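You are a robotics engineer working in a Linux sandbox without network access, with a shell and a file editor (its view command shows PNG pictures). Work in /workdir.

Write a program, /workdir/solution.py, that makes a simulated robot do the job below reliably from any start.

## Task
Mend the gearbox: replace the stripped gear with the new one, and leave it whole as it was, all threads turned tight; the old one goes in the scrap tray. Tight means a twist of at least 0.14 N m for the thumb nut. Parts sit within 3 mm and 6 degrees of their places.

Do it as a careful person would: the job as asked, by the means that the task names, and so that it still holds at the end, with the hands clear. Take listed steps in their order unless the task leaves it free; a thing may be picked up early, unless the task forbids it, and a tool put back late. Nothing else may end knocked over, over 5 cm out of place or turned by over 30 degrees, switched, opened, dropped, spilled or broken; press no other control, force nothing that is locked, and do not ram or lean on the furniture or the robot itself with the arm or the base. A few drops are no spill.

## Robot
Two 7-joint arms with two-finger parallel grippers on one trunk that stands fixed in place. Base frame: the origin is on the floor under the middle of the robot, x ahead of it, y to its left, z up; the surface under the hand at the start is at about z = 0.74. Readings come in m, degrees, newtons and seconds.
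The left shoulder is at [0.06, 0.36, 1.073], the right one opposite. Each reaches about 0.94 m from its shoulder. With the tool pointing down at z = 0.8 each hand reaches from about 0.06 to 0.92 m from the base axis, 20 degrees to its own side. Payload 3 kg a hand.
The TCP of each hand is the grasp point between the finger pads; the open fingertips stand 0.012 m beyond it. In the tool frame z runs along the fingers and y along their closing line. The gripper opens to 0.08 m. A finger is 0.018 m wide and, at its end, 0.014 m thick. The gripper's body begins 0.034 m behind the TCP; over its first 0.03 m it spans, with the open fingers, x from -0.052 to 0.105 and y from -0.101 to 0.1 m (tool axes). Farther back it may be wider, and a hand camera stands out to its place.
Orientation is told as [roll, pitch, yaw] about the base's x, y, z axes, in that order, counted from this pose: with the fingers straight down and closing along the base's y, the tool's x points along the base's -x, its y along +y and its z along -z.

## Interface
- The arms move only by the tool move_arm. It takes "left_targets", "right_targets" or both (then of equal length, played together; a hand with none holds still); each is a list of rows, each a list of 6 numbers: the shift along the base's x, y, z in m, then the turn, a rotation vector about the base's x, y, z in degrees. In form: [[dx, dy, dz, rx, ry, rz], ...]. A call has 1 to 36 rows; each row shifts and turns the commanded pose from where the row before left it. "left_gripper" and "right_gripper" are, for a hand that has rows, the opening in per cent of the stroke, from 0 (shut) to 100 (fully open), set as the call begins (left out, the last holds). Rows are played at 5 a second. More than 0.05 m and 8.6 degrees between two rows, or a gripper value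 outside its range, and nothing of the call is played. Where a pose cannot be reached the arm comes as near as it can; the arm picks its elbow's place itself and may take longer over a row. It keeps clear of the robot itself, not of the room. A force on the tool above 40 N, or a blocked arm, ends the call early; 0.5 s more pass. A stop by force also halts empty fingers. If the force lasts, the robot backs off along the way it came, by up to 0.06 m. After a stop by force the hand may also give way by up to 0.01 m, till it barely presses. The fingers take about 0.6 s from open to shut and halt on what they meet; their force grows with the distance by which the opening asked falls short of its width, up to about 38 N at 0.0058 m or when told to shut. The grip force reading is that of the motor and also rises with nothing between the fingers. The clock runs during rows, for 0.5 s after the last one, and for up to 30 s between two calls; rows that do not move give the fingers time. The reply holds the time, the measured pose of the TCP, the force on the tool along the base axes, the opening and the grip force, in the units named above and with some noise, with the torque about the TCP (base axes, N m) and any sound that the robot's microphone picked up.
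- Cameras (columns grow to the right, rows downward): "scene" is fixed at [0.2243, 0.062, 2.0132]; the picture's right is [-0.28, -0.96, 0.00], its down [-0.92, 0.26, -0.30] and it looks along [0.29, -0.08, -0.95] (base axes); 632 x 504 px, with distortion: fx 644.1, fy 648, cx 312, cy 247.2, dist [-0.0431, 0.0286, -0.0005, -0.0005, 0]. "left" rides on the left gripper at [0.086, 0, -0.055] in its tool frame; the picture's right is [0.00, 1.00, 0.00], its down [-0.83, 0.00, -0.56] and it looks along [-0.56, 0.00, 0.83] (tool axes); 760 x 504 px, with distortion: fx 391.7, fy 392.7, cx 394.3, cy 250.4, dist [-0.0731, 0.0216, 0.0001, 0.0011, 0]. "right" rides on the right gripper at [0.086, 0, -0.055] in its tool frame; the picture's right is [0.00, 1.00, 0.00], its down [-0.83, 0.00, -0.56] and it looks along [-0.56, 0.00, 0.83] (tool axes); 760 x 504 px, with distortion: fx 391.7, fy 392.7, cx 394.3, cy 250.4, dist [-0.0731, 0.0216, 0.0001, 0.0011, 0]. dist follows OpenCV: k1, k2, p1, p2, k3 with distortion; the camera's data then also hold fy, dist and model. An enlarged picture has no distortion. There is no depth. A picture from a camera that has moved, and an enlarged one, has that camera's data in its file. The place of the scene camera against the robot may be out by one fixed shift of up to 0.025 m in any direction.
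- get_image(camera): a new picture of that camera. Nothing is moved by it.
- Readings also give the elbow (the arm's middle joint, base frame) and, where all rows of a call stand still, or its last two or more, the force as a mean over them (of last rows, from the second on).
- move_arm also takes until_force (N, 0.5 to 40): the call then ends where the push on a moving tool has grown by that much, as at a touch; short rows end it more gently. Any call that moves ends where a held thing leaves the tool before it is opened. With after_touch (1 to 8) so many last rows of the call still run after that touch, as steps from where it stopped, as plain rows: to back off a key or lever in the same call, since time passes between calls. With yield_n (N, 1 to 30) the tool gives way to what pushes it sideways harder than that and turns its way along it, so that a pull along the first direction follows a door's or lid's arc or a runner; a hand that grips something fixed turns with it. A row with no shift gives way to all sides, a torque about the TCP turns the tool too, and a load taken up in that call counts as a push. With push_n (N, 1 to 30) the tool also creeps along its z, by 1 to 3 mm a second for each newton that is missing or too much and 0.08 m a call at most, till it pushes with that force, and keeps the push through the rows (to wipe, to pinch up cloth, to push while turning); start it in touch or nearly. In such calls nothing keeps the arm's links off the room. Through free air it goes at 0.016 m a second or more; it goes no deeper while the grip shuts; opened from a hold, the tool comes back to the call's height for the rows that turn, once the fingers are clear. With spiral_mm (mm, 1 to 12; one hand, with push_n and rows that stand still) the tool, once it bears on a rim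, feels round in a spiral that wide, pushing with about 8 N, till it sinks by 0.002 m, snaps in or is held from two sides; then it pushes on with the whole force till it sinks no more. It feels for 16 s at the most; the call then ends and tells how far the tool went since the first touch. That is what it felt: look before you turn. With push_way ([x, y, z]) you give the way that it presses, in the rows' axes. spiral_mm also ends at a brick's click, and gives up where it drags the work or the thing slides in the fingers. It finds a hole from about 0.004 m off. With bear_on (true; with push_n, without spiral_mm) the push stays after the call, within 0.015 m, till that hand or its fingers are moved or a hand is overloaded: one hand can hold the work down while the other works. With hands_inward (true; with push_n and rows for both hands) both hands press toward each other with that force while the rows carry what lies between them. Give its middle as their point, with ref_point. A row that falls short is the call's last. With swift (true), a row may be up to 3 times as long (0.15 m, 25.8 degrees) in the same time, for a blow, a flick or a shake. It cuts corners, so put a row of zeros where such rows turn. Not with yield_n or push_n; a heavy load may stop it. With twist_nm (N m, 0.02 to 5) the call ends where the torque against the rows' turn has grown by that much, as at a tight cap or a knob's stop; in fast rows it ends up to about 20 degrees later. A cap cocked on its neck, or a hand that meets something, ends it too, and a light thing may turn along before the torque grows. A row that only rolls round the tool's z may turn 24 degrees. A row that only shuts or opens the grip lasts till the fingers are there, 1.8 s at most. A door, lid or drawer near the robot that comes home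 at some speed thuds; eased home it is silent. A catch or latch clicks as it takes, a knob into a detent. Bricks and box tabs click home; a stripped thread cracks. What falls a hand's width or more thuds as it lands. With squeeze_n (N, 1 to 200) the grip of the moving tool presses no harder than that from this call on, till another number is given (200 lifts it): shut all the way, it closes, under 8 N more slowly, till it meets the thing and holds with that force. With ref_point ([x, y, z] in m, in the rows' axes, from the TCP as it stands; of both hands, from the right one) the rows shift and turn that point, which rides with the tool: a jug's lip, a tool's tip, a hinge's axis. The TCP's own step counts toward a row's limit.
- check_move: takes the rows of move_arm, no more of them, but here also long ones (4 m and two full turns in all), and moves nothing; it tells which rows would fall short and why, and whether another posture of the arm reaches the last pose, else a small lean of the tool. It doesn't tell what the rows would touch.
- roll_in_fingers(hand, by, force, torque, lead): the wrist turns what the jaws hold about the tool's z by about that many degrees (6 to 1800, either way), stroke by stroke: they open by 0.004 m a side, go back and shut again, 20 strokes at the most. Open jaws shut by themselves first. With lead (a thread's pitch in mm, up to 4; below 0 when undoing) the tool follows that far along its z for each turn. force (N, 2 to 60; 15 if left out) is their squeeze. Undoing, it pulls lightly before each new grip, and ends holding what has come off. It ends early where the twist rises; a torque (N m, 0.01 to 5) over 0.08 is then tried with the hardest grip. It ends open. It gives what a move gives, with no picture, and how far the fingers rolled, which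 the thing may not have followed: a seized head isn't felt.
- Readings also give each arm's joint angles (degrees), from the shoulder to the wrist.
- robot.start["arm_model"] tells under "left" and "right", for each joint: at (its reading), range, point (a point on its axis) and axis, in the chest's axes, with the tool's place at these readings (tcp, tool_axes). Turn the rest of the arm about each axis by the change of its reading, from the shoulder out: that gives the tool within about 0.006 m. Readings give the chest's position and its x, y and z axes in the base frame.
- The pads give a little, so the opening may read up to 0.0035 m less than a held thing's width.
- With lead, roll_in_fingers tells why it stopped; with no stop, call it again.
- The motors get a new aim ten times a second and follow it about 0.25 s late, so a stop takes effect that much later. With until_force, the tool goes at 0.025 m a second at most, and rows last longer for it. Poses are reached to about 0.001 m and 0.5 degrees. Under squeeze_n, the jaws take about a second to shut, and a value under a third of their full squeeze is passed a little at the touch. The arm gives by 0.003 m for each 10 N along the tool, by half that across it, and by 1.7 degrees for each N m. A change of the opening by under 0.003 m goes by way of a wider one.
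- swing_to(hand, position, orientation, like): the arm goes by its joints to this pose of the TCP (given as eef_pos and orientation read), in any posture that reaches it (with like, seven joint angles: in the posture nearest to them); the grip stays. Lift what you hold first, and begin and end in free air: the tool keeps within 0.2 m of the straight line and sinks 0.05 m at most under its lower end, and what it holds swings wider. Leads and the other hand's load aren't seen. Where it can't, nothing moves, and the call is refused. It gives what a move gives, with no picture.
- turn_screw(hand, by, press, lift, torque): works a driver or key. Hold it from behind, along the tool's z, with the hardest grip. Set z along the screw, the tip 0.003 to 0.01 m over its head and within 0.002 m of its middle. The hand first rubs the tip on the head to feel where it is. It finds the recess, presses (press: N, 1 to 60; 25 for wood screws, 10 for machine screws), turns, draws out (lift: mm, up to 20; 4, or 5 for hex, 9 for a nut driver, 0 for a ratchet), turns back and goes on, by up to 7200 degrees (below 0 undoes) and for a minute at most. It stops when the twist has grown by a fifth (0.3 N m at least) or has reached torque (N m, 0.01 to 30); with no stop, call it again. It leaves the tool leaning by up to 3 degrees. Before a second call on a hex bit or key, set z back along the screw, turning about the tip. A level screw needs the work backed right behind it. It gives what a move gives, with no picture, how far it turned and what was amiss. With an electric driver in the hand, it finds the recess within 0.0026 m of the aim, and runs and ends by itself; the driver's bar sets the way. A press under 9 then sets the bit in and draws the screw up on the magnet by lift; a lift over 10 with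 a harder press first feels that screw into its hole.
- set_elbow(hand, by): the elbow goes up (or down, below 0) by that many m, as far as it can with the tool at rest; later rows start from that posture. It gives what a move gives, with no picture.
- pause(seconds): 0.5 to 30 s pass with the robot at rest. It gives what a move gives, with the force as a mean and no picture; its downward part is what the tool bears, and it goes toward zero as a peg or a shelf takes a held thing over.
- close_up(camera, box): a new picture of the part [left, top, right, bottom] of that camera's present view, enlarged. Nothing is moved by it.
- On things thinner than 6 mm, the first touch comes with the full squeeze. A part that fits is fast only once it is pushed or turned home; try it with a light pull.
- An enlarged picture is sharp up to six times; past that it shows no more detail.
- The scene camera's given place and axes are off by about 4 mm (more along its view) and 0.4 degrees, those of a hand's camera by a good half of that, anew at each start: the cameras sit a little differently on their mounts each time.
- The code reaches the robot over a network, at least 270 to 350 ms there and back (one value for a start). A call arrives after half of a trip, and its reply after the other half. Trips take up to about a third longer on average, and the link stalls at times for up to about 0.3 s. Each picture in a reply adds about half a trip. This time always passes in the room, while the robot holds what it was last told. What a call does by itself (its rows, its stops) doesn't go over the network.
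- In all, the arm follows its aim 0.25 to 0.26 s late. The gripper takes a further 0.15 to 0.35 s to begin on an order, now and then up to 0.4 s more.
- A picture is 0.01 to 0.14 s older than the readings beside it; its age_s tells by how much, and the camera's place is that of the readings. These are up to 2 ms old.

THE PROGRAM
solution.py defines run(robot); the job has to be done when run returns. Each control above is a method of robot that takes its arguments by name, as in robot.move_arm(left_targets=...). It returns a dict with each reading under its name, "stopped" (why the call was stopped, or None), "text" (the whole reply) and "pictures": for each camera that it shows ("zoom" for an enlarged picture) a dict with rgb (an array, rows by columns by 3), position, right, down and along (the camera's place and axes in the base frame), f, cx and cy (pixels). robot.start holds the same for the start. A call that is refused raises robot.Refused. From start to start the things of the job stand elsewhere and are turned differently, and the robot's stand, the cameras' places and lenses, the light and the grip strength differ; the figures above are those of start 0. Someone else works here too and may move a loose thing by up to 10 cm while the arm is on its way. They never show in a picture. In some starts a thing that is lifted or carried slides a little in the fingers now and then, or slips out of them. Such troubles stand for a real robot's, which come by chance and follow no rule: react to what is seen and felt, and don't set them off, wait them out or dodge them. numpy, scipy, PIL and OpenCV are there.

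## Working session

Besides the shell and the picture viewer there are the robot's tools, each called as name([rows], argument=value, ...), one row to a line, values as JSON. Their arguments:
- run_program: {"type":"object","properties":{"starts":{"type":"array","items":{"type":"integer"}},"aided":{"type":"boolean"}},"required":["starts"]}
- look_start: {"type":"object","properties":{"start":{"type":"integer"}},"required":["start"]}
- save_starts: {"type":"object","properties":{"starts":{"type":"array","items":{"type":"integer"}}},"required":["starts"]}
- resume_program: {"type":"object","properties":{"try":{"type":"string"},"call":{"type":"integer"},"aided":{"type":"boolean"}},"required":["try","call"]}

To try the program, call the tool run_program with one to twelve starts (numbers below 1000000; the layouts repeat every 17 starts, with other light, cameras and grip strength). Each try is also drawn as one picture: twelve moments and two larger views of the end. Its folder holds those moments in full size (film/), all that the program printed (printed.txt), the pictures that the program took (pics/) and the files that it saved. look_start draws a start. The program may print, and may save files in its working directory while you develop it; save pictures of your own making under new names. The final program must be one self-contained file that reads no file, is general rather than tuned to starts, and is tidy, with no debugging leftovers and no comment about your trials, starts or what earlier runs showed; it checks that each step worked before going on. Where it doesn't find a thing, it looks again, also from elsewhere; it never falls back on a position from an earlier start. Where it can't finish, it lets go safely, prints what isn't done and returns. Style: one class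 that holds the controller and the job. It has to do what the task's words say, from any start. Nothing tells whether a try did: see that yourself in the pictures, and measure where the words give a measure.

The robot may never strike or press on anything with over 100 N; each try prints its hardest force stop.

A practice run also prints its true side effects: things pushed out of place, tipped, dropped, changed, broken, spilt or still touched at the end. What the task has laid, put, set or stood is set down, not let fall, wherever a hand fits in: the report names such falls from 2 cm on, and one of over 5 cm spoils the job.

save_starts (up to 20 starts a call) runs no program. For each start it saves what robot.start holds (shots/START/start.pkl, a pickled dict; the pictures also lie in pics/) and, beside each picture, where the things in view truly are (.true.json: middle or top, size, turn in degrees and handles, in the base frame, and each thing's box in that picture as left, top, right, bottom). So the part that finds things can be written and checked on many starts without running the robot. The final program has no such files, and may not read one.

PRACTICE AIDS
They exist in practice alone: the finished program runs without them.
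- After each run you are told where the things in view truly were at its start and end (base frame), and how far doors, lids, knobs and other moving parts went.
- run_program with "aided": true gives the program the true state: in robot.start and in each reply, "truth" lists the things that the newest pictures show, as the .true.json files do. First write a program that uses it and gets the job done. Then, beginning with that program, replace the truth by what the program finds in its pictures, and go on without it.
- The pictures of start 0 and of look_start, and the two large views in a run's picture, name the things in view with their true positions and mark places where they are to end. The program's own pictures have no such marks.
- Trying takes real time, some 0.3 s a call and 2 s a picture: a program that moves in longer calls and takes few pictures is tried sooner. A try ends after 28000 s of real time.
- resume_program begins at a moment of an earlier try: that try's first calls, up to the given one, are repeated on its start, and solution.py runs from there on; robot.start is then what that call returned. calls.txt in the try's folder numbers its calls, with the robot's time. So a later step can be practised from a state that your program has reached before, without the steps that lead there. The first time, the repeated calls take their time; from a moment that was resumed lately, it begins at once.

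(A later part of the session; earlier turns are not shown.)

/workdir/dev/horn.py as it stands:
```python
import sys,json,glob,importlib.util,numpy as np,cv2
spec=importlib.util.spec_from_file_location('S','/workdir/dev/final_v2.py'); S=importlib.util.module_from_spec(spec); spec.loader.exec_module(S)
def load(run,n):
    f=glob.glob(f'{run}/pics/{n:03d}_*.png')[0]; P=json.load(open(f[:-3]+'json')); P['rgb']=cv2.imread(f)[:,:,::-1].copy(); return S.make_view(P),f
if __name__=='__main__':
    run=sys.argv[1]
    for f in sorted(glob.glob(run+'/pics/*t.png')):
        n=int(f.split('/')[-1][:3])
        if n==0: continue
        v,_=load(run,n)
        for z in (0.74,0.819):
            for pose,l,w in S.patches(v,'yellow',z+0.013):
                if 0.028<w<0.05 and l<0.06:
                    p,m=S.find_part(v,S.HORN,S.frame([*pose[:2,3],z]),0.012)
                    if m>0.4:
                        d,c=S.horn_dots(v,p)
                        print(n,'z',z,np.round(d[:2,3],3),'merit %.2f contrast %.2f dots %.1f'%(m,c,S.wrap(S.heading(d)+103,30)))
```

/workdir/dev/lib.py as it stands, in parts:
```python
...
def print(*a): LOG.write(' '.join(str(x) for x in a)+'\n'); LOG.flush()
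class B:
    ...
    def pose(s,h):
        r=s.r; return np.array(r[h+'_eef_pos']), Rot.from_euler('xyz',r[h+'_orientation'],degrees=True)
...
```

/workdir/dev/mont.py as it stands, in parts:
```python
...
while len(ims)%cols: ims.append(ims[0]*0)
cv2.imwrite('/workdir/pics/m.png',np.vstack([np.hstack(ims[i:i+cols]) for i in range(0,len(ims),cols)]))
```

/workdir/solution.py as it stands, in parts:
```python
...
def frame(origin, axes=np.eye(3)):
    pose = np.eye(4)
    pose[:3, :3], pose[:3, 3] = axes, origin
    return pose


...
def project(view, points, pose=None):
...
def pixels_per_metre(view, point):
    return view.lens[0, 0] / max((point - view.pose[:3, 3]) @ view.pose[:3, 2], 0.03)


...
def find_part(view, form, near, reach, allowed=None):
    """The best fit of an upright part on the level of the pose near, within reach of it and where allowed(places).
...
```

run_program(starts=[312,313,314,315,316,317,318,319,320,321,322,323], aided=false)

```text
start 312: the program ran to its end; ended at 1097 s after 557 calls; force stops 0; side effects: none; picture: runs/036_start312/film.png
truly, at the start (base frame, m): new gear middle [0.676, -0.132, 0.749], turned -96.0 degrees; blue gear middle [0.775, 0.049, 0.792], turned -103.0 degrees; output gear middle [0.768, 0.017, 0.81], turned -103.0 degrees; red bridge middle [0.775, 0.049, 0.81], turned -103.0 degrees; thumb nut middle [0.795, 0.139, 0.822], turned -103.0 degrees; thumb nut middle [0.755, -0.041, 0.822], turned -103.0 degrees; round horn middle [0.768, 0.017, 0.826], turned -103.0 degrees; stripped gear middle [0.782, 0.081, 0.781], turned -103.0 degrees; scrap tray top [0.687, 0.052, 0.744], turned 80.0 degrees; lithium cell middle [0.538, -0.298, 0.778], turned -103.0 degrees; lithium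 cell middle [0.577, -0.307, 0.778], turned -103.0 degrees; lithium cell middle [0.527, -0.345, 0.778], turned -103.0 degrees; lithium cell middle [0.566, -0.354, 0.778], turned -103.0 degrees; lithium cell middle [0.616, -0.316, 0.778], turned -103.0 degrees; lithium cell middle [0.605, -0.363, 0.778], turned -103.0 degrees; lithium cell middle [0.655, -0.325, 0.778], turned -103.0 degrees
truly, at the end (base frame, m): new gear middle [0.782, 0.081, 0.781], turned -178.0 degrees; blue gear middle [0.775, 0.049, 0.792], turned -102.0 degrees; output gear middle [0.767, 0.017, 0.81], turned -136.0 degrees; red bridge middle [0.775, 0.049, 0.81], turned -103.0 degrees; thumb nut middle [0.795, 0.139, 0.822], turned 12.0 degrees; thumb nut middle [0.755, -0.041, 0.822], turned -157.0 degrees; round horn middle [0.767, 0.017, 0.826], turned -105.0 degrees; stripped gear middle [0.688, 0.049, 0.753], turned -42.0 degrees; scrap tray top [0.687, 0.052, 0.744], turned 80.0 degrees; pack lid middle [0.497, -0.524, 0.749], turned -103.0 degrees; orange frame middle [0.585, -0.544, 0.749], turned -103.0 degrees; lithium cell middle [0.527, -0.345, 0.778], turned -103.0 degrees; lithium cell middle [0.566, -0.354, 0.778], turned -103.0 degrees; lithium cell middle [0.605, -0.363, 0.778], turned -103.0 degrees; lithium cell middle [0.538, -0.298, 0.778], turned -103.0 degrees; lithium cell middle [0.644, -0.371, 0.778], turned -103.0 degrees
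the right nut slipped out of the fingers; trying again
the new gear is not seen under the hand; trying again
the output gear slipped out of the fingers; trying again
the left nut is tight at 0.29 N m
the right nut is tight at 0.24 N m
The gearbox is mended.

start 313: the program ran to its end; ended at 948 s after 496 calls; force stops 0; side effects: none; picture: runs/036_start313/film.png
truly, at the start (base frame, m): new gear middle [0.525, -0.169, 0.749], turned -29.0 degrees; blue gear middle [0.625, -0.101, 0.792], turned -103.0 degrees; output gear middle [0.618, -0.133, 0.81], turned -103.0 degrees; red bridge middle [0.625, -0.101, 0.81], turned -103.0 degrees; thumb nut middle [0.645, -0.011, 0.822], turned -103.0 degrees; thumb nut middle [0.605, -0.19, 0.822], turned -103.0 degrees; round horn middle [0.618, -0.133, 0.826], turned -103.0 degrees; stripped gear middle [0.632, -0.068, 0.781], turned -103.0 degrees; scrap tray top [0.557, 0.099, 0.744], turned -103.0 degrees; lithium cell middle [0.466, -0.466, 0.778], turned -103.0 degrees; lithium cell middle [0.505, -0.474, 0.778], turned -103.0 degrees; lithium cell middle [0.427, -0.457, 0.778], turned -103.0 degrees; lithium cell middle [0.455, -0.512, 0.778], turned -103.0 degrees; lithium cell middle [0.494, -0.521, 0.778], turned -103.0 degrees; lithium cell middle [0.416, -0.504, 0.778], turned -103.0 degrees; cell holder middle [0.441, -0.485, 0.751], turned -103.0 degrees
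truly, at the end (base frame, m): new gear middle [0.632, -0.068, 0.781], turned 2.0 degrees; blue gear middle [0.625, -0.1, 0.792], turned -102.0 degrees; output gear middle [0.618, -0.133, 0.81], turned -103.0 degrees; red bridge middle [0.625, -0.101, 0.81], turned -103.0 degrees; thumb nut middle [0.645, -0.011, 0.822], turned -7.0 degrees; thumb nut middle [0.605, -0.19, 0.822], turned 5.0 degrees; round horn middle [0.618, -0.133, 0.826], turned -102.0 degrees; stripped gear middle [0.558, 0.103, 0.753], turned -57.0 degrees; scrap tray top [0.557, 0.099, 0.744], turned -103.0 degrees; lithium cell middle [0.416, -0.504, 0.778], turned -103.0 degrees; lithium cell middle [0.455, -0.512, 0.778], turned -103.0 degrees; lithium cell middle [0.377, -0.495, 0.778], turned -103.0 degrees; lithium cell middle [0.494, -0.521, 0.778], turned -103.0 degrees; lithium cell middle [0.427, -0.457, 0.778], turned -103.0 degrees; lithium cell middle [0.466, -0.466, 0.778], turned -103.0 degrees; lithium cell middle [0.388, -0.448, 0.778], turned -103.0 degrees
the left nut is tight at 0.28 N m
the right nut is tight at 0.27 N m
The gearbox is mended.

start 314: the program ran to its end; ended at 1008 s after 529 calls; force stops 0; side effects: none; picture: runs/036_start314/film.png
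truly, at the start (base frame, m): new gear middle [0.583, -0.127, 0.749], turned -117.0 degrees; blue gear middle [0.675, 0.049, 0.792], turned -103.0 degrees; output gear middle [0.668, 0.017, 0.81], turned -103.0 degrees; red bridge middle [0.675, 0.049, 0.81], turned -103.0 degrees; thumb nut middle [0.695, 0.139, 0.822], turned -103.0 degrees; thumb nut middle [0.655, -0.04, 0.822], turned -103.0 degrees; round horn middle [0.668, 0.017, 0.826], turned -103.0 degrees; stripped gear middle [0.682, 0.082, 0.781], turned -103.0 degrees; scrap tray top [0.513, 0.019, 0.744], turned -6.0 degrees; lithium cell middle [0.555, -0.324, 0.778], turned -103.0 degrees; lithium cell middle [0.516, -0.316, 0.778], turned -103.0 degrees; lithium cell middle [0.544, -0.371, 0.778], turned -103.0 degrees; silver thumb nut middle [0.66, -0.337, 0.746], turned -103.0 degrees; silver thumb nut middle [0.647, -0.393, 0.746], turned -103.0 degrees; cell holder middle [0.491, -0.335, 0.751], turned -103.0 degrees; motor driver module middle [0.62, 0.455, 0.76], turned -13.0 degrees
truly, at the end (base frame, m): new gear middle [0.682, 0.081, 0.781], turned -124.0 degrees; blue gear middle [0.675, 0.049, 0.792], turned -114.0 degrees; output gear middle [0.668, 0.017, 0.81], turned -104.0 degrees; red bridge middle [0.675, 0.049, 0.81], turned -102.0 degrees; thumb nut middle [0.695, 0.139, 0.822], turned 17.0 degrees; thumb nut middle [0.655, -0.04, 0.822], turned -1.0 degrees; round horn middle [0.668, 0.017, 0.826], turned -103.0 degrees; stripped gear middle [0.513, 0.016, 0.753], turned -88.0 degrees; scrap tray top [0.513, 0.019, 0.744], turned -6.0 degrees; pack lid middle [0.397, -0.524, 0.749], turned -103.0 degrees; orange frame middle [0.485, -0.543, 0.749], turned -103.0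 degrees; lithium cell middle [0.466, -0.354, 0.778], turned -103.0 degrees; lithium cell middle [0.427, -0.345, 0.778], turned -103.0 degrees; lithium cell middle [0.505, -0.362, 0.778], turned -103.0 degrees; lithium cell middle [0.544, -0.371, 0.778], turned -103.0 degrees; pack base middle [0.607, -0.571, 0.794], turned -103.0 degrees
the left nut is tight at 0.27 N m
the right nut is tight at 0.25 N m
The gearbox is mended.

start 315: the program ran to its end; ended at 1106 s after 592 calls; force stops 0; side effects: none; picture: runs/036_start315/film.png
truly, at the start (base frame, m): new gear middle [0.675, -0.131, 0.749], turned 21.0 degrees; spacer sleeve middle [0.782, 0.032, 0.796], turned -103.0 degrees; blue gear middle [0.775, -0.001, 0.792], turned -103.0 degrees; output gear middle [0.768, -0.033, 0.81], turned -103.0 degrees; red bridge middle [0.775, -0.001, 0.81], turned -103.0 degrees; thumb nut middle [0.795, 0.089, 0.822], turned -103.0 degrees; thumb nut middle [0.755, -0.09, 0.822], turned -103.0 degrees; round horn middle [0.768, -0.033, 0.826], turned -103.0 degrees; stripped gear middle [0.782, 0.032, 0.781], turned -103.0 degrees; scrap tray top [0.812, 0.187, 0.744], turned -118.0 degrees; lithium cell middle [0.577, -0.357, 0.778], turned -103.0 degrees; lithium cell middle [0.538, -0.348, 0.778], turned -103.0 degrees; lithium cell middle [0.616, -0.366, 0.778], turned -103.0 degrees; lithium cell middle [0.655, -0.374, 0.778], turned -103.0 degrees; lithium cell middle [0.566, -0.404, 0.778], turned -103.0 degrees; lithium cell middle [0.527, -0.395, 0.778], turned -103.0 degrees
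truly, at the end (base frame, m): new gear middle [0.782, 0.032, 0.781], turned 55.0 degrees; blue gear middle [0.775, -0.001, 0.792], turned -124.0 degrees; output gear middle [0.767, -0.033, 0.81], turned -103.0 degrees; red bridge middle [0.774, -0.001, 0.81], turned -103.0 degrees; thumb nut middle [0.795, 0.089, 0.822], turned 16.0 degrees; thumb nut middle [0.755, -0.09, 0.822], turned 11.0 degrees; round horn middle [0.767, -0.033, 0.826], turned -103.0 degrees; stripped gear middle [0.813, 0.183, 0.753], turned -58.0 degrees; scrap tray top [0.812, 0.187, 0.744], turned -118.0 degrees; pack lid middle [0.497, -0.574, 0.749], turned -103.0 degrees; lithium cell middle [0.527, -0.395, 0.778], turned -103.0 degrees; lithium cell middle [0.566, -0.404, 0.778], turned -103.0 degrees; orange frame middle [0.585, -0.593, 0.749], turned -103.0 degrees; lithium cell middle [0.538, -0.348, 0.778], turned -103.0 degrees; lithium cell middle [0.605, -0.412, 0.778], turned -103.0 degrees; lithium cell middle [0.577, -0.357, 0.778], turned -103.0 degrees
the new gear is not seen under the hand; trying again
the left nut is tight at 0.27 N m
the right nut is tight at 0.27 N m
The gearbox is mended.

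start 316: the program ran to its end; ended at 1066 s after 565 calls; force stops 0; side effects: none; picture: runs/036_start316/film.png
truly, at the start (base frame, m): new gear middle [0.631, -0.252, 0.749], turned -132.0 degrees; blue gear middle [0.725, -0.101, 0.792], turned -103.0 degrees; output gear middle [0.718, -0.133, 0.81], turned -103.0 degrees; red bridge middle [0.725, -0.101, 0.81], turned -103.0 degrees; thumb nut middle [0.745, -0.011, 0.822], turned -103.0 degrees; thumb nut middle [0.705, -0.19, 0.822], turned -103.0 degrees; round horn middle [0.718, -0.133, 0.826], turned -103.0 degrees; stripped gear middle [0.732, -0.068, 0.781], turned -103.0 degrees; scrap tray top [0.769, 0.083, 0.744], turned -2.0 degrees; lithium cell middle [0.488, -0.448, 0.778], turned -103.0 degrees; lithium cell middle [0.527, -0.457, 0.778], turned -103.0 degrees; lithium cell middle [0.566, -0.466, 0.778], turned -103.0 degrees; motor driver module middle [0.67, 0.305, 0.76], turned -13.0 degrees; lithium cell middle [0.605, -0.474, 0.778], turned -103.0 degrees; lithium cell middle [0.477, -0.495, 0.778], turned -103.0 degrees; lithium cell middle [0.516, -0.504, 0.778], turned -103.0 degrees
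truly, at the end (base frame, m): new gear middle [0.732, -0.068, 0.781], turned -124.0 degrees; spacer sleeve middle [0.732, -0.069, 0.796], turned -103.0 degrees; blue gear middle [0.725, -0.1, 0.792], turned -103.0 degrees; output gear middle [0.718, -0.133, 0.81], turned -103.0 degrees; red bridge middle [0.725, -0.1, 0.81], turned -103.0 degrees; thumb nut middle [0.745, -0.011, 0.822], turned 20.0 degrees; thumb nut middle [0.705, -0.19, 0.822], turned 28.0 degrees; round horn middle [0.718, -0.133, 0.826], turned -103.0 degrees; stripped gear middle [0.768, 0.079, 0.753], turned -73.0 degrees; scrap tray top [0.769, 0.083, 0.744], turned -2.0 degrees; lithium cell middle [0.477, -0.495, 0.778], turned -103.0 degrees; lithium cell middle [0.516, -0.504, 0.778], turned -103.0 degrees; lithium cell middle [0.488, -0.448, 0.778], turned -103.0 degrees; lithium cell middle [0.527, -0.457, 0.778], turned -103.0 degrees; lithium cell middle [0.555, -0.512, 0.778], turned -103.0 degrees; lithium cell middle [0.566, -0.466, 0.778], turned -103.0 degrees
the left nut is tight at 0.29 N m
the right nut is tight at 0.23 N m
The gearbox is mended.

start 317: the program ran to its end; ended at 1102 s after 546 calls; force stops 0; side effects: none; picture: runs/036_start317/film.png
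truly, at the start (base frame, m): new gear middle [0.599, -0.136, 0.749], turned -155.0 degrees; blue gear middle [0.675, 0.049, 0.792], turned -103.0 degrees; output gear middle [0.668, 0.017, 0.81], turned -103.0 degrees; red bridge middle [0.675, 0.049, 0.81], turned -103.0 degrees; thumb nut middle [0.695, 0.139, 0.822], turned -103.0 degrees; thumb nut middle [0.655, -0.04, 0.822], turned -103.0 degrees; round horn middle [0.668, 0.017, 0.826], turned -103.0 degrees; stripped gear middle [0.682, 0.082, 0.781], turned -103.0 degrees; scrap tray top [0.629, 0.211, 0.744], turned -176.0 degrees; lithium cell middle [0.555, -0.324, 0.778], turned -103.0 degrees; lithium cell middle [0.516, -0.316, 0.778], turned -103.0 degrees; lithium cell middle [0.477, -0.307, 0.778], turned -103.0 degrees; lithium cell middle [0.544, -0.371, 0.778], turned -103.0 degrees; lithium cell middle [0.505, -0.362, 0.778], turned -103.0 degrees; lithium cell middle [0.466, -0.354, 0.778], turned -103.0 degrees; cell holder middle [0.491, -0.335, 0.751], turned -103.0 degrees
truly, at the end (base frame, m): new gear middle [0.682, 0.081, 0.781], turned -166.0 degrees; blue gear middle [0.675, 0.05, 0.792], turned -92.0 degrees; output gear middle [0.668, 0.017, 0.81], turned -123.0 degrees; red bridge middle [0.675, 0.049, 0.81], turned -103.0 degrees; thumb nut middle [0.695, 0.139, 0.822], turned -29.0 degrees; thumb nut middle [0.655, -0.04, 0.822], turned 1.0 degrees; round horn middle [0.668, 0.017, 0.826], turned -103.0 degrees; stripped gear middle [0.628, 0.207, 0.753], turned -72.0 degrees; scrap tray top [0.629, 0.211, 0.744], turned -176.0 degrees; pack lid middle [0.397, -0.524, 0.749], turned -103.0 degrees; orange frame middle [0.485, -0.543, 0.749], turned -103.0 degrees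; lithium cell middle [0.466, -0.354, 0.778], turned -103.0 degrees; lithium cell middle [0.427, -0.345, 0.778], turned -103.0 degrees; lithium cell middle [0.505, -0.362, 0.778], turned -103.0 degrees; lithium cell middle [0.544, -0.371, 0.778], turned -103.0 degrees; pack base middle [0.607, -0.571, 0.794], turned -103.0 degrees
the bridge slipped out of the fingers; trying again
the left nut is tight at 0.28 N m
the right nut is tight at 0.22 N m
The gearbox is mended.

start 318: the program ran to its end; ended at 964 s after 515 calls; force stops 0; side effects: none; picture: runs/036_start318/film.png
truly, at the start (base frame, m): new gear middle [0.58, -0.104, 0.749], turned 70.0 degrees; blue gear middle [0.675, -0.101, 0.792], turned -103.0 degrees; output gear middle [0.668, -0.133, 0.81], turned -103.0 degrees; red bridge middle [0.675, -0.101, 0.81], turned -103.0 degrees; thumb nut middle [0.695, -0.011, 0.822], turned -103.0 degrees; thumb nut middle [0.655, -0.19, 0.822], turned -103.0 degrees; round horn middle [0.668, -0.133, 0.826], turned -103.0 degrees; stripped gear middle [0.682, -0.068, 0.781], turned -103.0 degrees; scrap tray top [0.64, 0.071, 0.744], turned -117.0 degrees; motor driver module middle [0.62, 0.305, 0.76], turned -13.0 degrees; red fuse middle [0.68, 0.292, 0.758], turned -13.0 degrees; radio module middle [0.632, 0.358, 0.761], turned -103.0 degrees; scrap tray middle [0.64, 0.071, 0.751], turned -117.0 degrees; lithium cell middle [0.438, -0.448, 0.778], turned -103.0 degrees; regulator module middle [0.692, 0.344, 0.76], turned 77.0 degrees; lithium cell middle [0.477, -0.457, 0.778], turned -103.0 degrees
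truly, at the end (base frame, m): new gear middle [0.682, -0.069, 0.781], turned 130.0 degrees; blue gear middle [0.675, -0.1, 0.792], turned -102.0 degrees; output gear middle [0.668, -0.133, 0.81], turned -93.0 degrees; red bridge middle [0.675, -0.101, 0.81], turned -103.0 degrees; thumb nut middle [0.695, -0.011, 0.822], turned 7.0 degrees; thumb nut middle [0.655, -0.19, 0.822], turned 28.0 degrees; round horn middle [0.668, -0.133, 0.826], turned -103.0 degrees; stripped gear middle [0.641, 0.077, 0.753], turned -88.0 degrees; scrap tray top [0.64, 0.071, 0.744], turned -117.0 degrees; lithium cell middle [0.427, -0.495, 0.778], turned -103.0 degrees; lithium cell middle [0.466, -0.504, 0.778], turned -103.0 degrees; lithium cell middle [0.505, -0.512, 0.778], turned -103.0 degrees; lithium cell middle [0.438, -0.448, 0.778], turned -103.0 degrees; lithium cell middle [0.477, -0.457, 0.778], turned -103.0 degrees; lithium cell middle [0.516, -0.466, 0.778], turned -103.0 degrees; lithium cell middle [0.544, -0.521, 0.778], turned -103.0 degrees
the left nut is tight at 0.23 N m
the right nut is tight at 0.24 N m
The gearbox is mended.

start 319: the program ran to its end; ended at 1097 s after 573 calls; force stops 0; side effects: none; picture: runs/036_start319/film.png
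truly, at the start (base frame, m): new gear middle [0.621, -0.057, 0.749], turned 150.0 degrees; blue gear middle [0.725, -0.001, 0.792], turned -103.0 degrees; output gear middle [0.718, -0.033, 0.81], turned -103.0 degrees; red bridge middle [0.725, -0.001, 0.81], turned -103.0 degrees; thumb nut middle [0.745, 0.089, 0.822], turned -103.0 degrees; thumb nut middle [0.705, -0.091, 0.822], turned -103.0 degrees; round horn middle [0.718, -0.033, 0.826], turned -103.0 degrees; stripped gear middle [0.732, 0.031, 0.781], turned -103.0 degrees; scrap tray top [0.697, 0.176, 0.744], turned -20.0 degrees; lithium cell middle [0.605, -0.375, 0.778], turned -103.0 degrees; lithium cell middle [0.566, -0.366, 0.778], turned -103.0 degrees; lithium cell middle [0.594, -0.421, 0.778], turned -103.0 degrees; lithium cell middle [0.555, -0.413, 0.778], turned -103.0 degrees; silver thumb nut middle [0.71, -0.387, 0.746], turned -103.0 degrees; cell holder middle [0.541, -0.385, 0.751], turned -103.0 degrees; scrap tray middle [0.697, 0.176, 0.751], turned -20.0 degrees
truly, at the end (base frame, m): new gear middle [0.732, 0.031, 0.781], turned 100.0 degrees; blue gear middle [0.725, -0.001, 0.792], turned -103.0 degrees; output gear middle [0.718, -0.033, 0.81], turned -103.0 degrees; red bridge middle [0.725, 0.0, 0.81], turned -103.0 degrees; thumb nut middle [0.745, 0.089, 0.822], turned 17.0 degrees; thumb nut middle [0.705, -0.091, 0.822], turned 35.0 degrees; round horn middle [0.718, -0.033, 0.826], turned -103.0 degrees; stripped gear middle [0.696, 0.171, 0.753], turned -73.0 degrees; scrap tray top [0.697, 0.176, 0.744], turned -20.0 degrees; pack lid middle [0.447, -0.574, 0.749], turned -103.0 degrees; lithium cell middle [0.477, -0.395, 0.778], turned -103.0 degrees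; lithium cell middle [0.516, -0.404, 0.778], turned -103.0 degrees; orange frame middle [0.535, -0.594, 0.749], turned -103.0 degrees; lithium cell middle [0.555, -0.413, 0.778], turned -103.0 degrees; lithium cell middle [0.488, -0.348, 0.778], turned -103.0 degrees; lithium cell middle [0.594, -0.421, 0.778], turned -103.0 degrees
the left nut is tight at 0.23 N m
the right nut is tight at 0.23 N m
The gearbox is mended.

start 320: the program ran to its end; ended at 999 s after 511 calls; force stops 0; side effects: none; picture: runs/036_start320/film.png
truly, at the start (base frame, m): new gear middle [0.785, -0.112, 0.749], turned -84.0 degrees; spacer sleeve middle [0.732, 0.032, 0.796], turned -103.0 degrees; blue gear middle [0.725, -0.001, 0.792], turned -103.0 degrees; output gear middle [0.718, -0.033, 0.81], turned -103.0 degrees; red bridge middle [0.725, -0.001, 0.81], turned -103.0 degrees; thumb nut middle [0.745, 0.089, 0.822], turned -103.0 degrees; thumb nut middle [0.705, -0.09, 0.822], turned -103.0 degrees; round horn middle [0.718, -0.033, 0.826], turned -103.0 degrees; stripped gear middle [0.732, 0.032, 0.781], turned -103.0 degrees; scrap tray top [0.617, 0.028, 0.744], turned -78.0 degrees; lithium cell middle [0.566, -0.366, 0.778], turned -103.0 degrees; lithium cell middle [0.527, -0.357, 0.778], turned -103.0 degrees; lithium cell middle [0.605, -0.374, 0.778], turned -103.0 degrees; lithium cell middle [0.488, -0.348, 0.778], turned -103.0 degrees; lithium cell middle [0.555, -0.412, 0.778], turned -103.0 degrees; lithium cell middle [0.516, -0.404, 0.778], turned -103.0 degrees
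truly, at the end (base frame, m): new gear middle [0.732, 0.032, 0.781], turned -114.0 degrees; spacer sleeve middle [0.732, 0.032, 0.796], turned -114.0 degrees; blue gear middle [0.725, -0.001, 0.792], turned -102.0 degrees; output gear middle [0.717, -0.033, 0.81], turned -103.0 degrees; red bridge middle [0.725, -0.001, 0.81], turned -103.0 degrees; thumb nut middle [0.745, 0.089, 0.822], turned 8.0 degrees; thumb nut middle [0.705, -0.09, 0.822], turned 21.0 degrees; round horn middle [0.717, -0.033, 0.826], turned -103.0 degrees; stripped gear middle [0.615, 0.025, 0.753], turned -103.0 degrees; scrap tray top [0.617, 0.028, 0.744], turned -78.0 degrees; pack lid middle [0.447, -0.574, 0.749], turned -103.0 degrees; lithium cell middle [0.477, -0.395, 0.778], turned -103.0 degrees; lithium cell middle [0.516, -0.404, 0.778], turned -103.0 degrees; orange frame middle [0.535, -0.593, 0.749], turned -103.0 degrees; lithium cell middle [0.555, -0.412, 0.778], turned -103.0 degrees; lithium cell middle [0.488, -0.348, 0.778], turned -103.0 degrees
the left nut is tight at 0.29 N m
the right nut is tight at 0.30 N m
The gearbox is mended.

start 321: the program ran to its end; ended at 986 s after 503 calls; force stops 0; side effects: none; picture: runs/036_start321/film.png
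truly, at the start (base frame, m): new gear middle [0.594, -0.117, 0.749], turned 169.0 degrees; spacer sleeve middle [0.732, -0.019, 0.796], turned -103.0 degrees; blue gear middle [0.725, -0.051, 0.792], turned -103.0 degrees; output gear middle [0.718, -0.083, 0.81], turned -103.0 degrees; red bridge middle [0.725, -0.051, 0.81], turned -103.0 degrees; thumb nut middle [0.745, 0.039, 0.822], turned -103.0 degrees; thumb nut middle [0.705, -0.141, 0.822], turned -103.0 degrees; round horn middle [0.718, -0.083, 0.826], turned -103.0 degrees; stripped gear middle [0.732, -0.019, 0.781], turned -103.0 degrees; scrap tray top [0.609, 0.035, 0.744], turned -159.0 degrees; motor driver module middle [0.67, 0.355, 0.76], turned -13.0 degrees; red fuse middle [0.73, 0.342, 0.758], turned -13.0 degrees; lithium cell middle [0.488, -0.398, 0.778], turned -103.0 degrees; lithium cell middle [0.527, -0.407, 0.778], turned -103.0 degrees; radio module middle [0.682, 0.408, 0.761], turned -103.0 degrees; lithium cell middle [0.566, -0.416, 0.778], turned -103.0 degrees
truly, at the end (base frame, m): new gear middle [0.732, -0.019, 0.781], turned 145.0 degrees; spacer sleeve middle [0.732, -0.019, 0.796], turned 13.0 degrees; blue gear middle [0.725, -0.051, 0.792], turned -113.0 degrees; output gear middle [0.718, -0.083, 0.81], turned -103.0 degrees; red bridge middle [0.725, -0.05, 0.81], turned -102.0 degrees; thumb nut middle [0.745, 0.039, 0.822], turned 20.0 degrees; thumb nut middle [0.705, -0.141, 0.822], turned 29.0 degrees; round horn middle [0.718, -0.083, 0.826], turned -102.0 degrees; stripped gear middle [0.61, 0.039, 0.753], turned -88.0 degrees; scrap tray top [0.609, 0.035, 0.744], turned -159.0 degrees; lithium cell middle [0.477, -0.445, 0.778], turned -103.0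 degrees; lithium cell middle [0.516, -0.454, 0.778], turned -103.0 degrees; lithium cell middle [0.555, -0.463, 0.778], turned -103.0 degrees; lithium cell middle [0.488, -0.398, 0.778], turned -103.0 degrees; pack lid middle [0.447, -0.624, 0.749], turned -103.0 degrees; lithium cell middle [0.527, -0.407, 0.778], turned -103.0 degrees
the sleeve is not seen under the hand; trying again
the left nut is tight at 0.22 N m
the right nut is tight at 0.23 N m
The gearbox is mended.

start 322: the program ran to its end; ended at 989 s after 517 calls; force stops 0; side effects: none; picture: runs/036_start322/film.png
truly, at the start (base frame, m): new gear middle [0.611, -0.114, 0.749], turned 119.0 degrees; blue gear middle [0.725, -0.001, 0.792], turned -103.0 degrees; output gear middle [0.718, -0.033, 0.81], turned -103.0 degrees; red bridge middle [0.725, -0.001, 0.81], turned -103.0 degrees; thumb nut middle [0.745, 0.089, 0.822], turned -103.0 degrees; thumb nut middle [0.705, -0.09, 0.822], turned -103.0 degrees; round horn middle [0.718, -0.033, 0.826], turned -103.0 degrees; stripped gear middle [0.732, 0.032, 0.781], turned -103.0 degrees; scrap tray top [0.657, 0.199, 0.744], turned -103.0 degrees; scrap tray middle [0.657, 0.199, 0.751], turned -103.0 degrees; lithium cell middle [0.566, -0.366, 0.778], turned -103.0 degrees; lithium cell middle [0.527, -0.357, 0.778], turned -103.0 degrees; lithium cell middle [0.605, -0.374, 0.778], turned -103.0 degrees; lithium cell middle [0.555, -0.412, 0.778], turned -103.0 degrees; lithium cell middle [0.516, -0.404, 0.778], turned -103.0 degrees; lithium cell middle [0.594, -0.421, 0.778], turned -103.0 degrees
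truly, at the end (base frame, m): new gear middle [0.732, 0.032, 0.781], turned 119.0 degrees; blue gear middle [0.725, -0.001, 0.792], turned -170.0 degrees; output gear middle [0.718, -0.033, 0.81], turned -104.0 degrees; red bridge middle [0.725, -0.001, 0.81], turned -103.0 degrees; thumb nut middle [0.745, 0.089, 0.822], turned -9.0 degrees; thumb nut middle [0.705, -0.09, 0.822], turned 23.0 degrees; round horn middle [0.718, -0.033, 0.826], turned -104.0 degrees; stripped gear middle [0.656, 0.196, 0.753], turned -73.0 degrees; scrap tray top [0.657, 0.199, 0.744], turned -103.0 degrees; pack lid middle [0.447, -0.574, 0.749], turned -103.0 degrees; lithium cell middle [0.477, -0.395, 0.778], turned -103.0 degrees; lithium cell middle [0.516, -0.404, 0.778], turned -103.0 degrees; orange frame middle [0.535, -0.593, 0.749], turned -103.0 degrees; lithium cell middle [0.555, -0.412, 0.778], turned -103.0 degrees; lithium cell middle [0.488, -0.348, 0.778], turned -103.0 degrees; lithium cell middle [0.594, -0.421, 0.778], turned -103.0 degrees
the blue gear is not seen under the hand; trying again
the left nut is tight at 0.32 N m
the right nut is tight at 0.34 N m
The gearbox is mended.

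start 323: the program ran to its end; ended at 955 s after 506 calls; force stops 0; side effects: none; picture: runs/036_start323/film.png
truly, at the start (base frame, m): new gear middle [0.726, -0.148, 0.749], turned 80.0 degrees; blue gear middle [0.675, -0.001, 0.792], turned -103.0 degrees; output gear middle [0.668, -0.033, 0.81], turned -103.0 degrees; red bridge middle [0.675, -0.001, 0.81], turned -103.0 degrees; thumb nut middle [0.695, 0.089, 0.822], turned -103.0 degrees; thumb nut middle [0.655, -0.09, 0.822], turned -103.0 degrees; round horn middle [0.668, -0.033, 0.826], turned -103.0 degrees; stripped gear middle [0.682, 0.032, 0.781], turned -103.0 degrees; scrap tray top [0.531, 0.032, 0.744], turned 157.0 degrees; lithium cell middle [0.555, -0.374, 0.778], turned -103.0 degrees; lithium cell middle [0.516, -0.366, 0.778], turned -103.0 degrees; lithium cell middle [0.477, -0.357, 0.778], turned -103.0 degrees; silver thumb nut middle [0.66, -0.387, 0.746], turned -103.0 degrees; lithium cell middle [0.544, -0.421, 0.778], turned -103.0 degrees; motor driver module middle [0.62, 0.405, 0.76], turned -13.0 degrees; lithium cell middle [0.505, -0.412, 0.778], turned -103.0 degrees
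truly, at the end (base frame, m): new gear middle [0.682, 0.032, 0.781], turned 80.0 degrees; spacer sleeve middle [0.682, 0.032, 0.796], turned -102.0 degrees; blue gear middle [0.675, 0.0, 0.792], turned -103.0 degrees; output gear middle [0.668, -0.033, 0.81], turned -102.0 degrees; red bridge middle [0.675, -0.001, 0.81], turned -103.0 degrees; thumb nut middle [0.695, 0.089, 0.822], turned 22.0 degrees; thumb nut middle [0.655, -0.09, 0.822], turned 5.0 degrees; round horn middle [0.668, -0.033, 0.826], turned -103.0 degrees; stripped gear middle [0.53, 0.029, 0.753], turned -87.0 degrees; scrap tray top [0.531, 0.032, 0.744], turned 157.0 degrees; pack lid middle [0.397, -0.574, 0.749], turned -103.0 degrees; lithium cell middle [0.466, -0.404, 0.778], turned -103.0 degrees; lithium cell middle [0.427, -0.395, 0.778], turned -103.0 degrees; orange frame middle [0.485, -0.593, 0.749], turned -103.0 degrees; lithium cell middle [0.505, -0.412, 0.778], turned -103.0 degrees; lithium cell middle [0.544, -0.421, 0.778], turned -103.0 degrees
the left nut is tight at 0.26 N m
the right nut is tight at 0.23 N m
The gearbox is mended.
```

```bash
cd /workdir && cat > /tmp/s.py <<'EOF'
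import sys; sys.path.insert(0,'/workdir/dev')
from horn import *
at={312:(.782,.081),313:(.632,-.068),314:(.682,.081),315:(.782,.032),317:(.682,.081),318:(.682,-.069),319:(.732,.031),322:(.732,.032)}
rows=[]
for s,xy in at.items():
    run=f'runs/036_start{s}'; al=sorted(int(f.split('/')[-1][:3]) for f in glob.glob(run+'/pics/*t.png'))
    c=[]
    for n in al[-17:]:
        v,f=load(run,n); p=np.array([*xy,.796]); px=S.project(v,p); k=S.pixels_per_metre(v,p)
        if 40<px[0]<720 and 40<px[1]<464 and (p-v.pose[:3,3])@v.pose[:3,2]>0.03:
            m=S.find_part(v,S.SLEEVE,S.frame([*xy,.790]),0.003)[1]
            r=int(0.035*k); im=cv2.copyMakeBorder(cv2.imread(f),r,r,r,r,0); x,y=px.astype(int)+r
            im=cv2.resize(im[y-r:y+r,x-r:x+r],(190,190),interpolation=cv2.INTER_CUBIC); cv2.putText(im,f'{s}:{n}/{al[-1]}',(3,14),0,0.5,(0,255,255),1)
            c.append((m,n,im))
    best=sorted(c,key=lambda a:-a[0])[:2]; best.sort(key=lambda a:a[1])
    print(s,[(n,round(m,2)) for m,n,_ in best])
    rows.append(np.vstack([b[2] for b in best]+[c[-2][2]]))
cv2.imwrite('pics/m.png',np.hstack(rows))
EOF
python /tmp/s.py; cmp solution.py dev/final_v3.py && echo final intact; cmp solution.py runs/036_start323/solution.py && echo same as run
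```

```text
312 [(398, np.float64(0.61)), (411, np.float64(0.72))]
313 [(339, np.float64(0.22)), (376, np.float64(0.27))]
314 [(362, np.float64(0.68)), (374, np.float64(0.19))]
315 [(424, np.float64(0.28)), (437, np.float64(0.62))]
317 [(413, 0.0), (424, 0.0)]
318 [(353, np.float64(0.19)), (404, np.float64(0.29))]
319 [(388, np.float64(0.27)), (404, np.float64(0.62))]
322 [(353, np.float64(0.26)), (366, np.float64(0.43))]
final intact
same as run
```

View /workdir/pics/m.png

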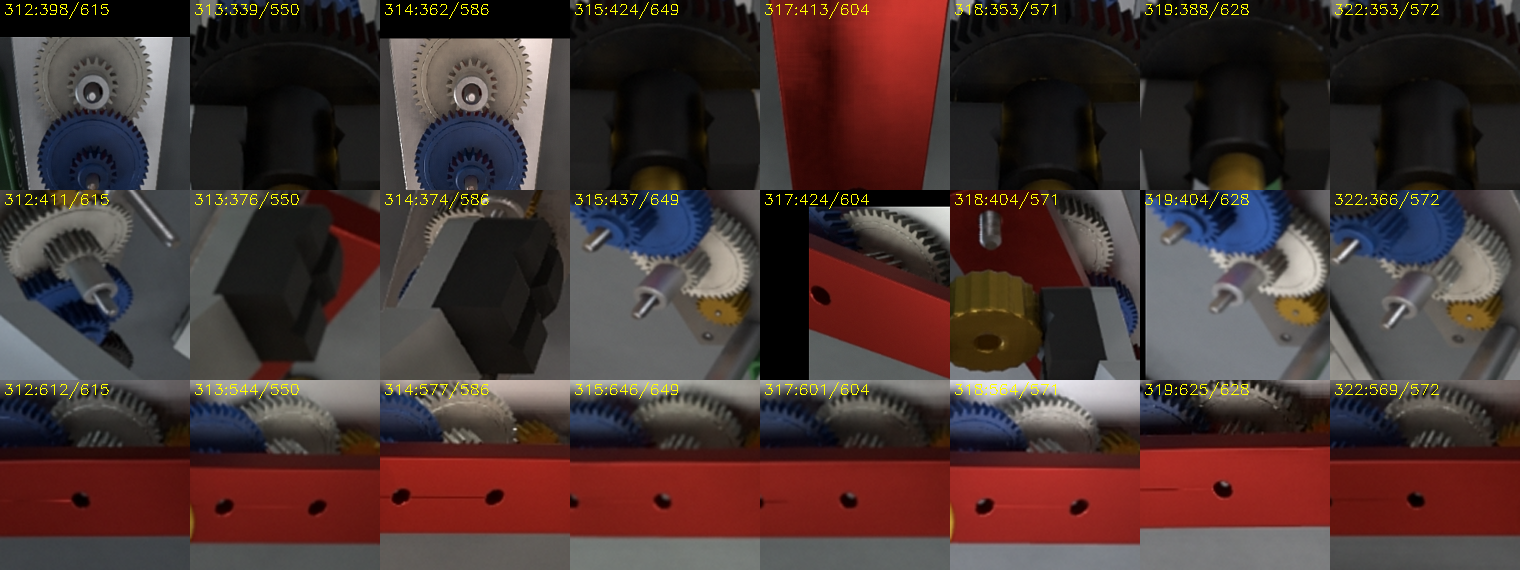

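View /workdir/runs/036_start312/film.png

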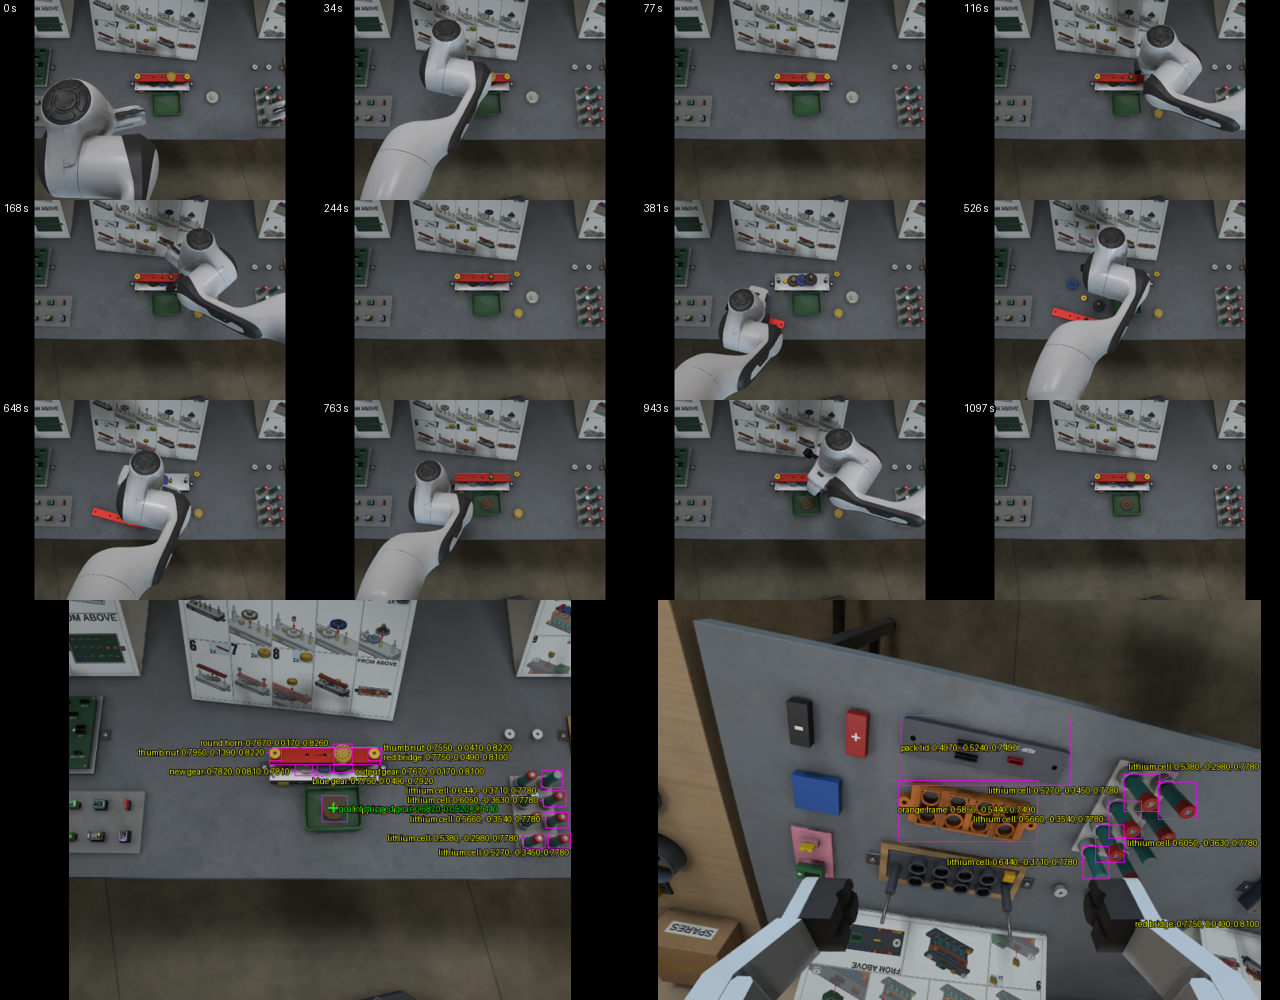

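```bash
cd /workdir && cat > /tmp/s.py <<'EOF'
import sys; sys.path.insert(0,'/workdir/dev')
from horn import *
at={313:(.632,-.068),317:(.682,.081),318:(.682,-.069)}
rows=[]
for s,xy in at.items():
    run=f'runs/036_start{s}'; al=sorted(int(f.split('/')[-1][:3]) for f in glob.glob(run+'/pics/*t.png'))
    c=[]
    for n in [n for n in al if 285<n<410]:
        v,f=load(run,n); p=np.array([*xy,.796]); px=S.project(v,p); k=S.pixels_per_metre(v,p)
        if 5<px[0]<755 and 5<px[1]<500 and (p-v.pose[:3,3])@v.pose[:3,2]>0.03:
            r=int(0.035*k); im=cv2.copyMakeBorder(cv2.imread(f),r,r,r,r,0); x,y=px.astype(int)+r
            im=cv2.resize(im[y-r:y+r,x-r:x+r],(170,170),interpolation=cv2.INTER_CUBIC); cv2.putText(im,f'{s}:{n}',(3,14),0,0.5,(0,255,255),1)
            c.append(im)
    c=c[:9]; rows.append(np.hstack(c+[c[0]*0]*(9-len(c))))
cv2.imwrite('pics/m.png',np.vstack(rows))
EOF
python /tmp/s.py
```

```text
(no output)
```

View /workdir/pics/m.png

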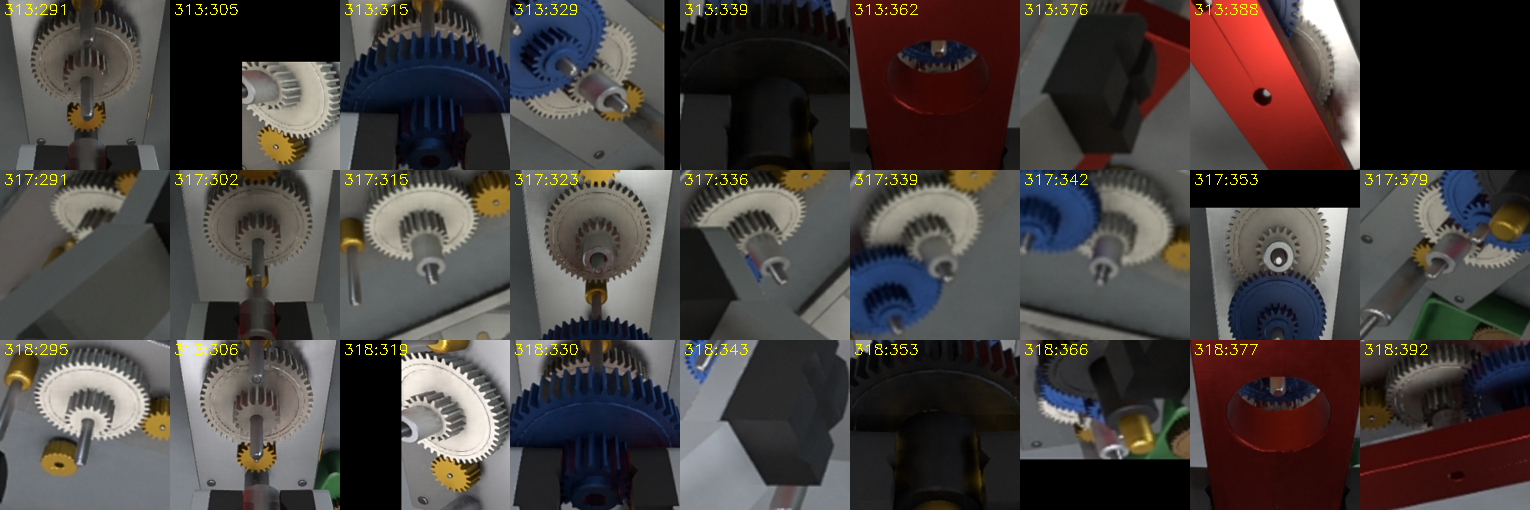

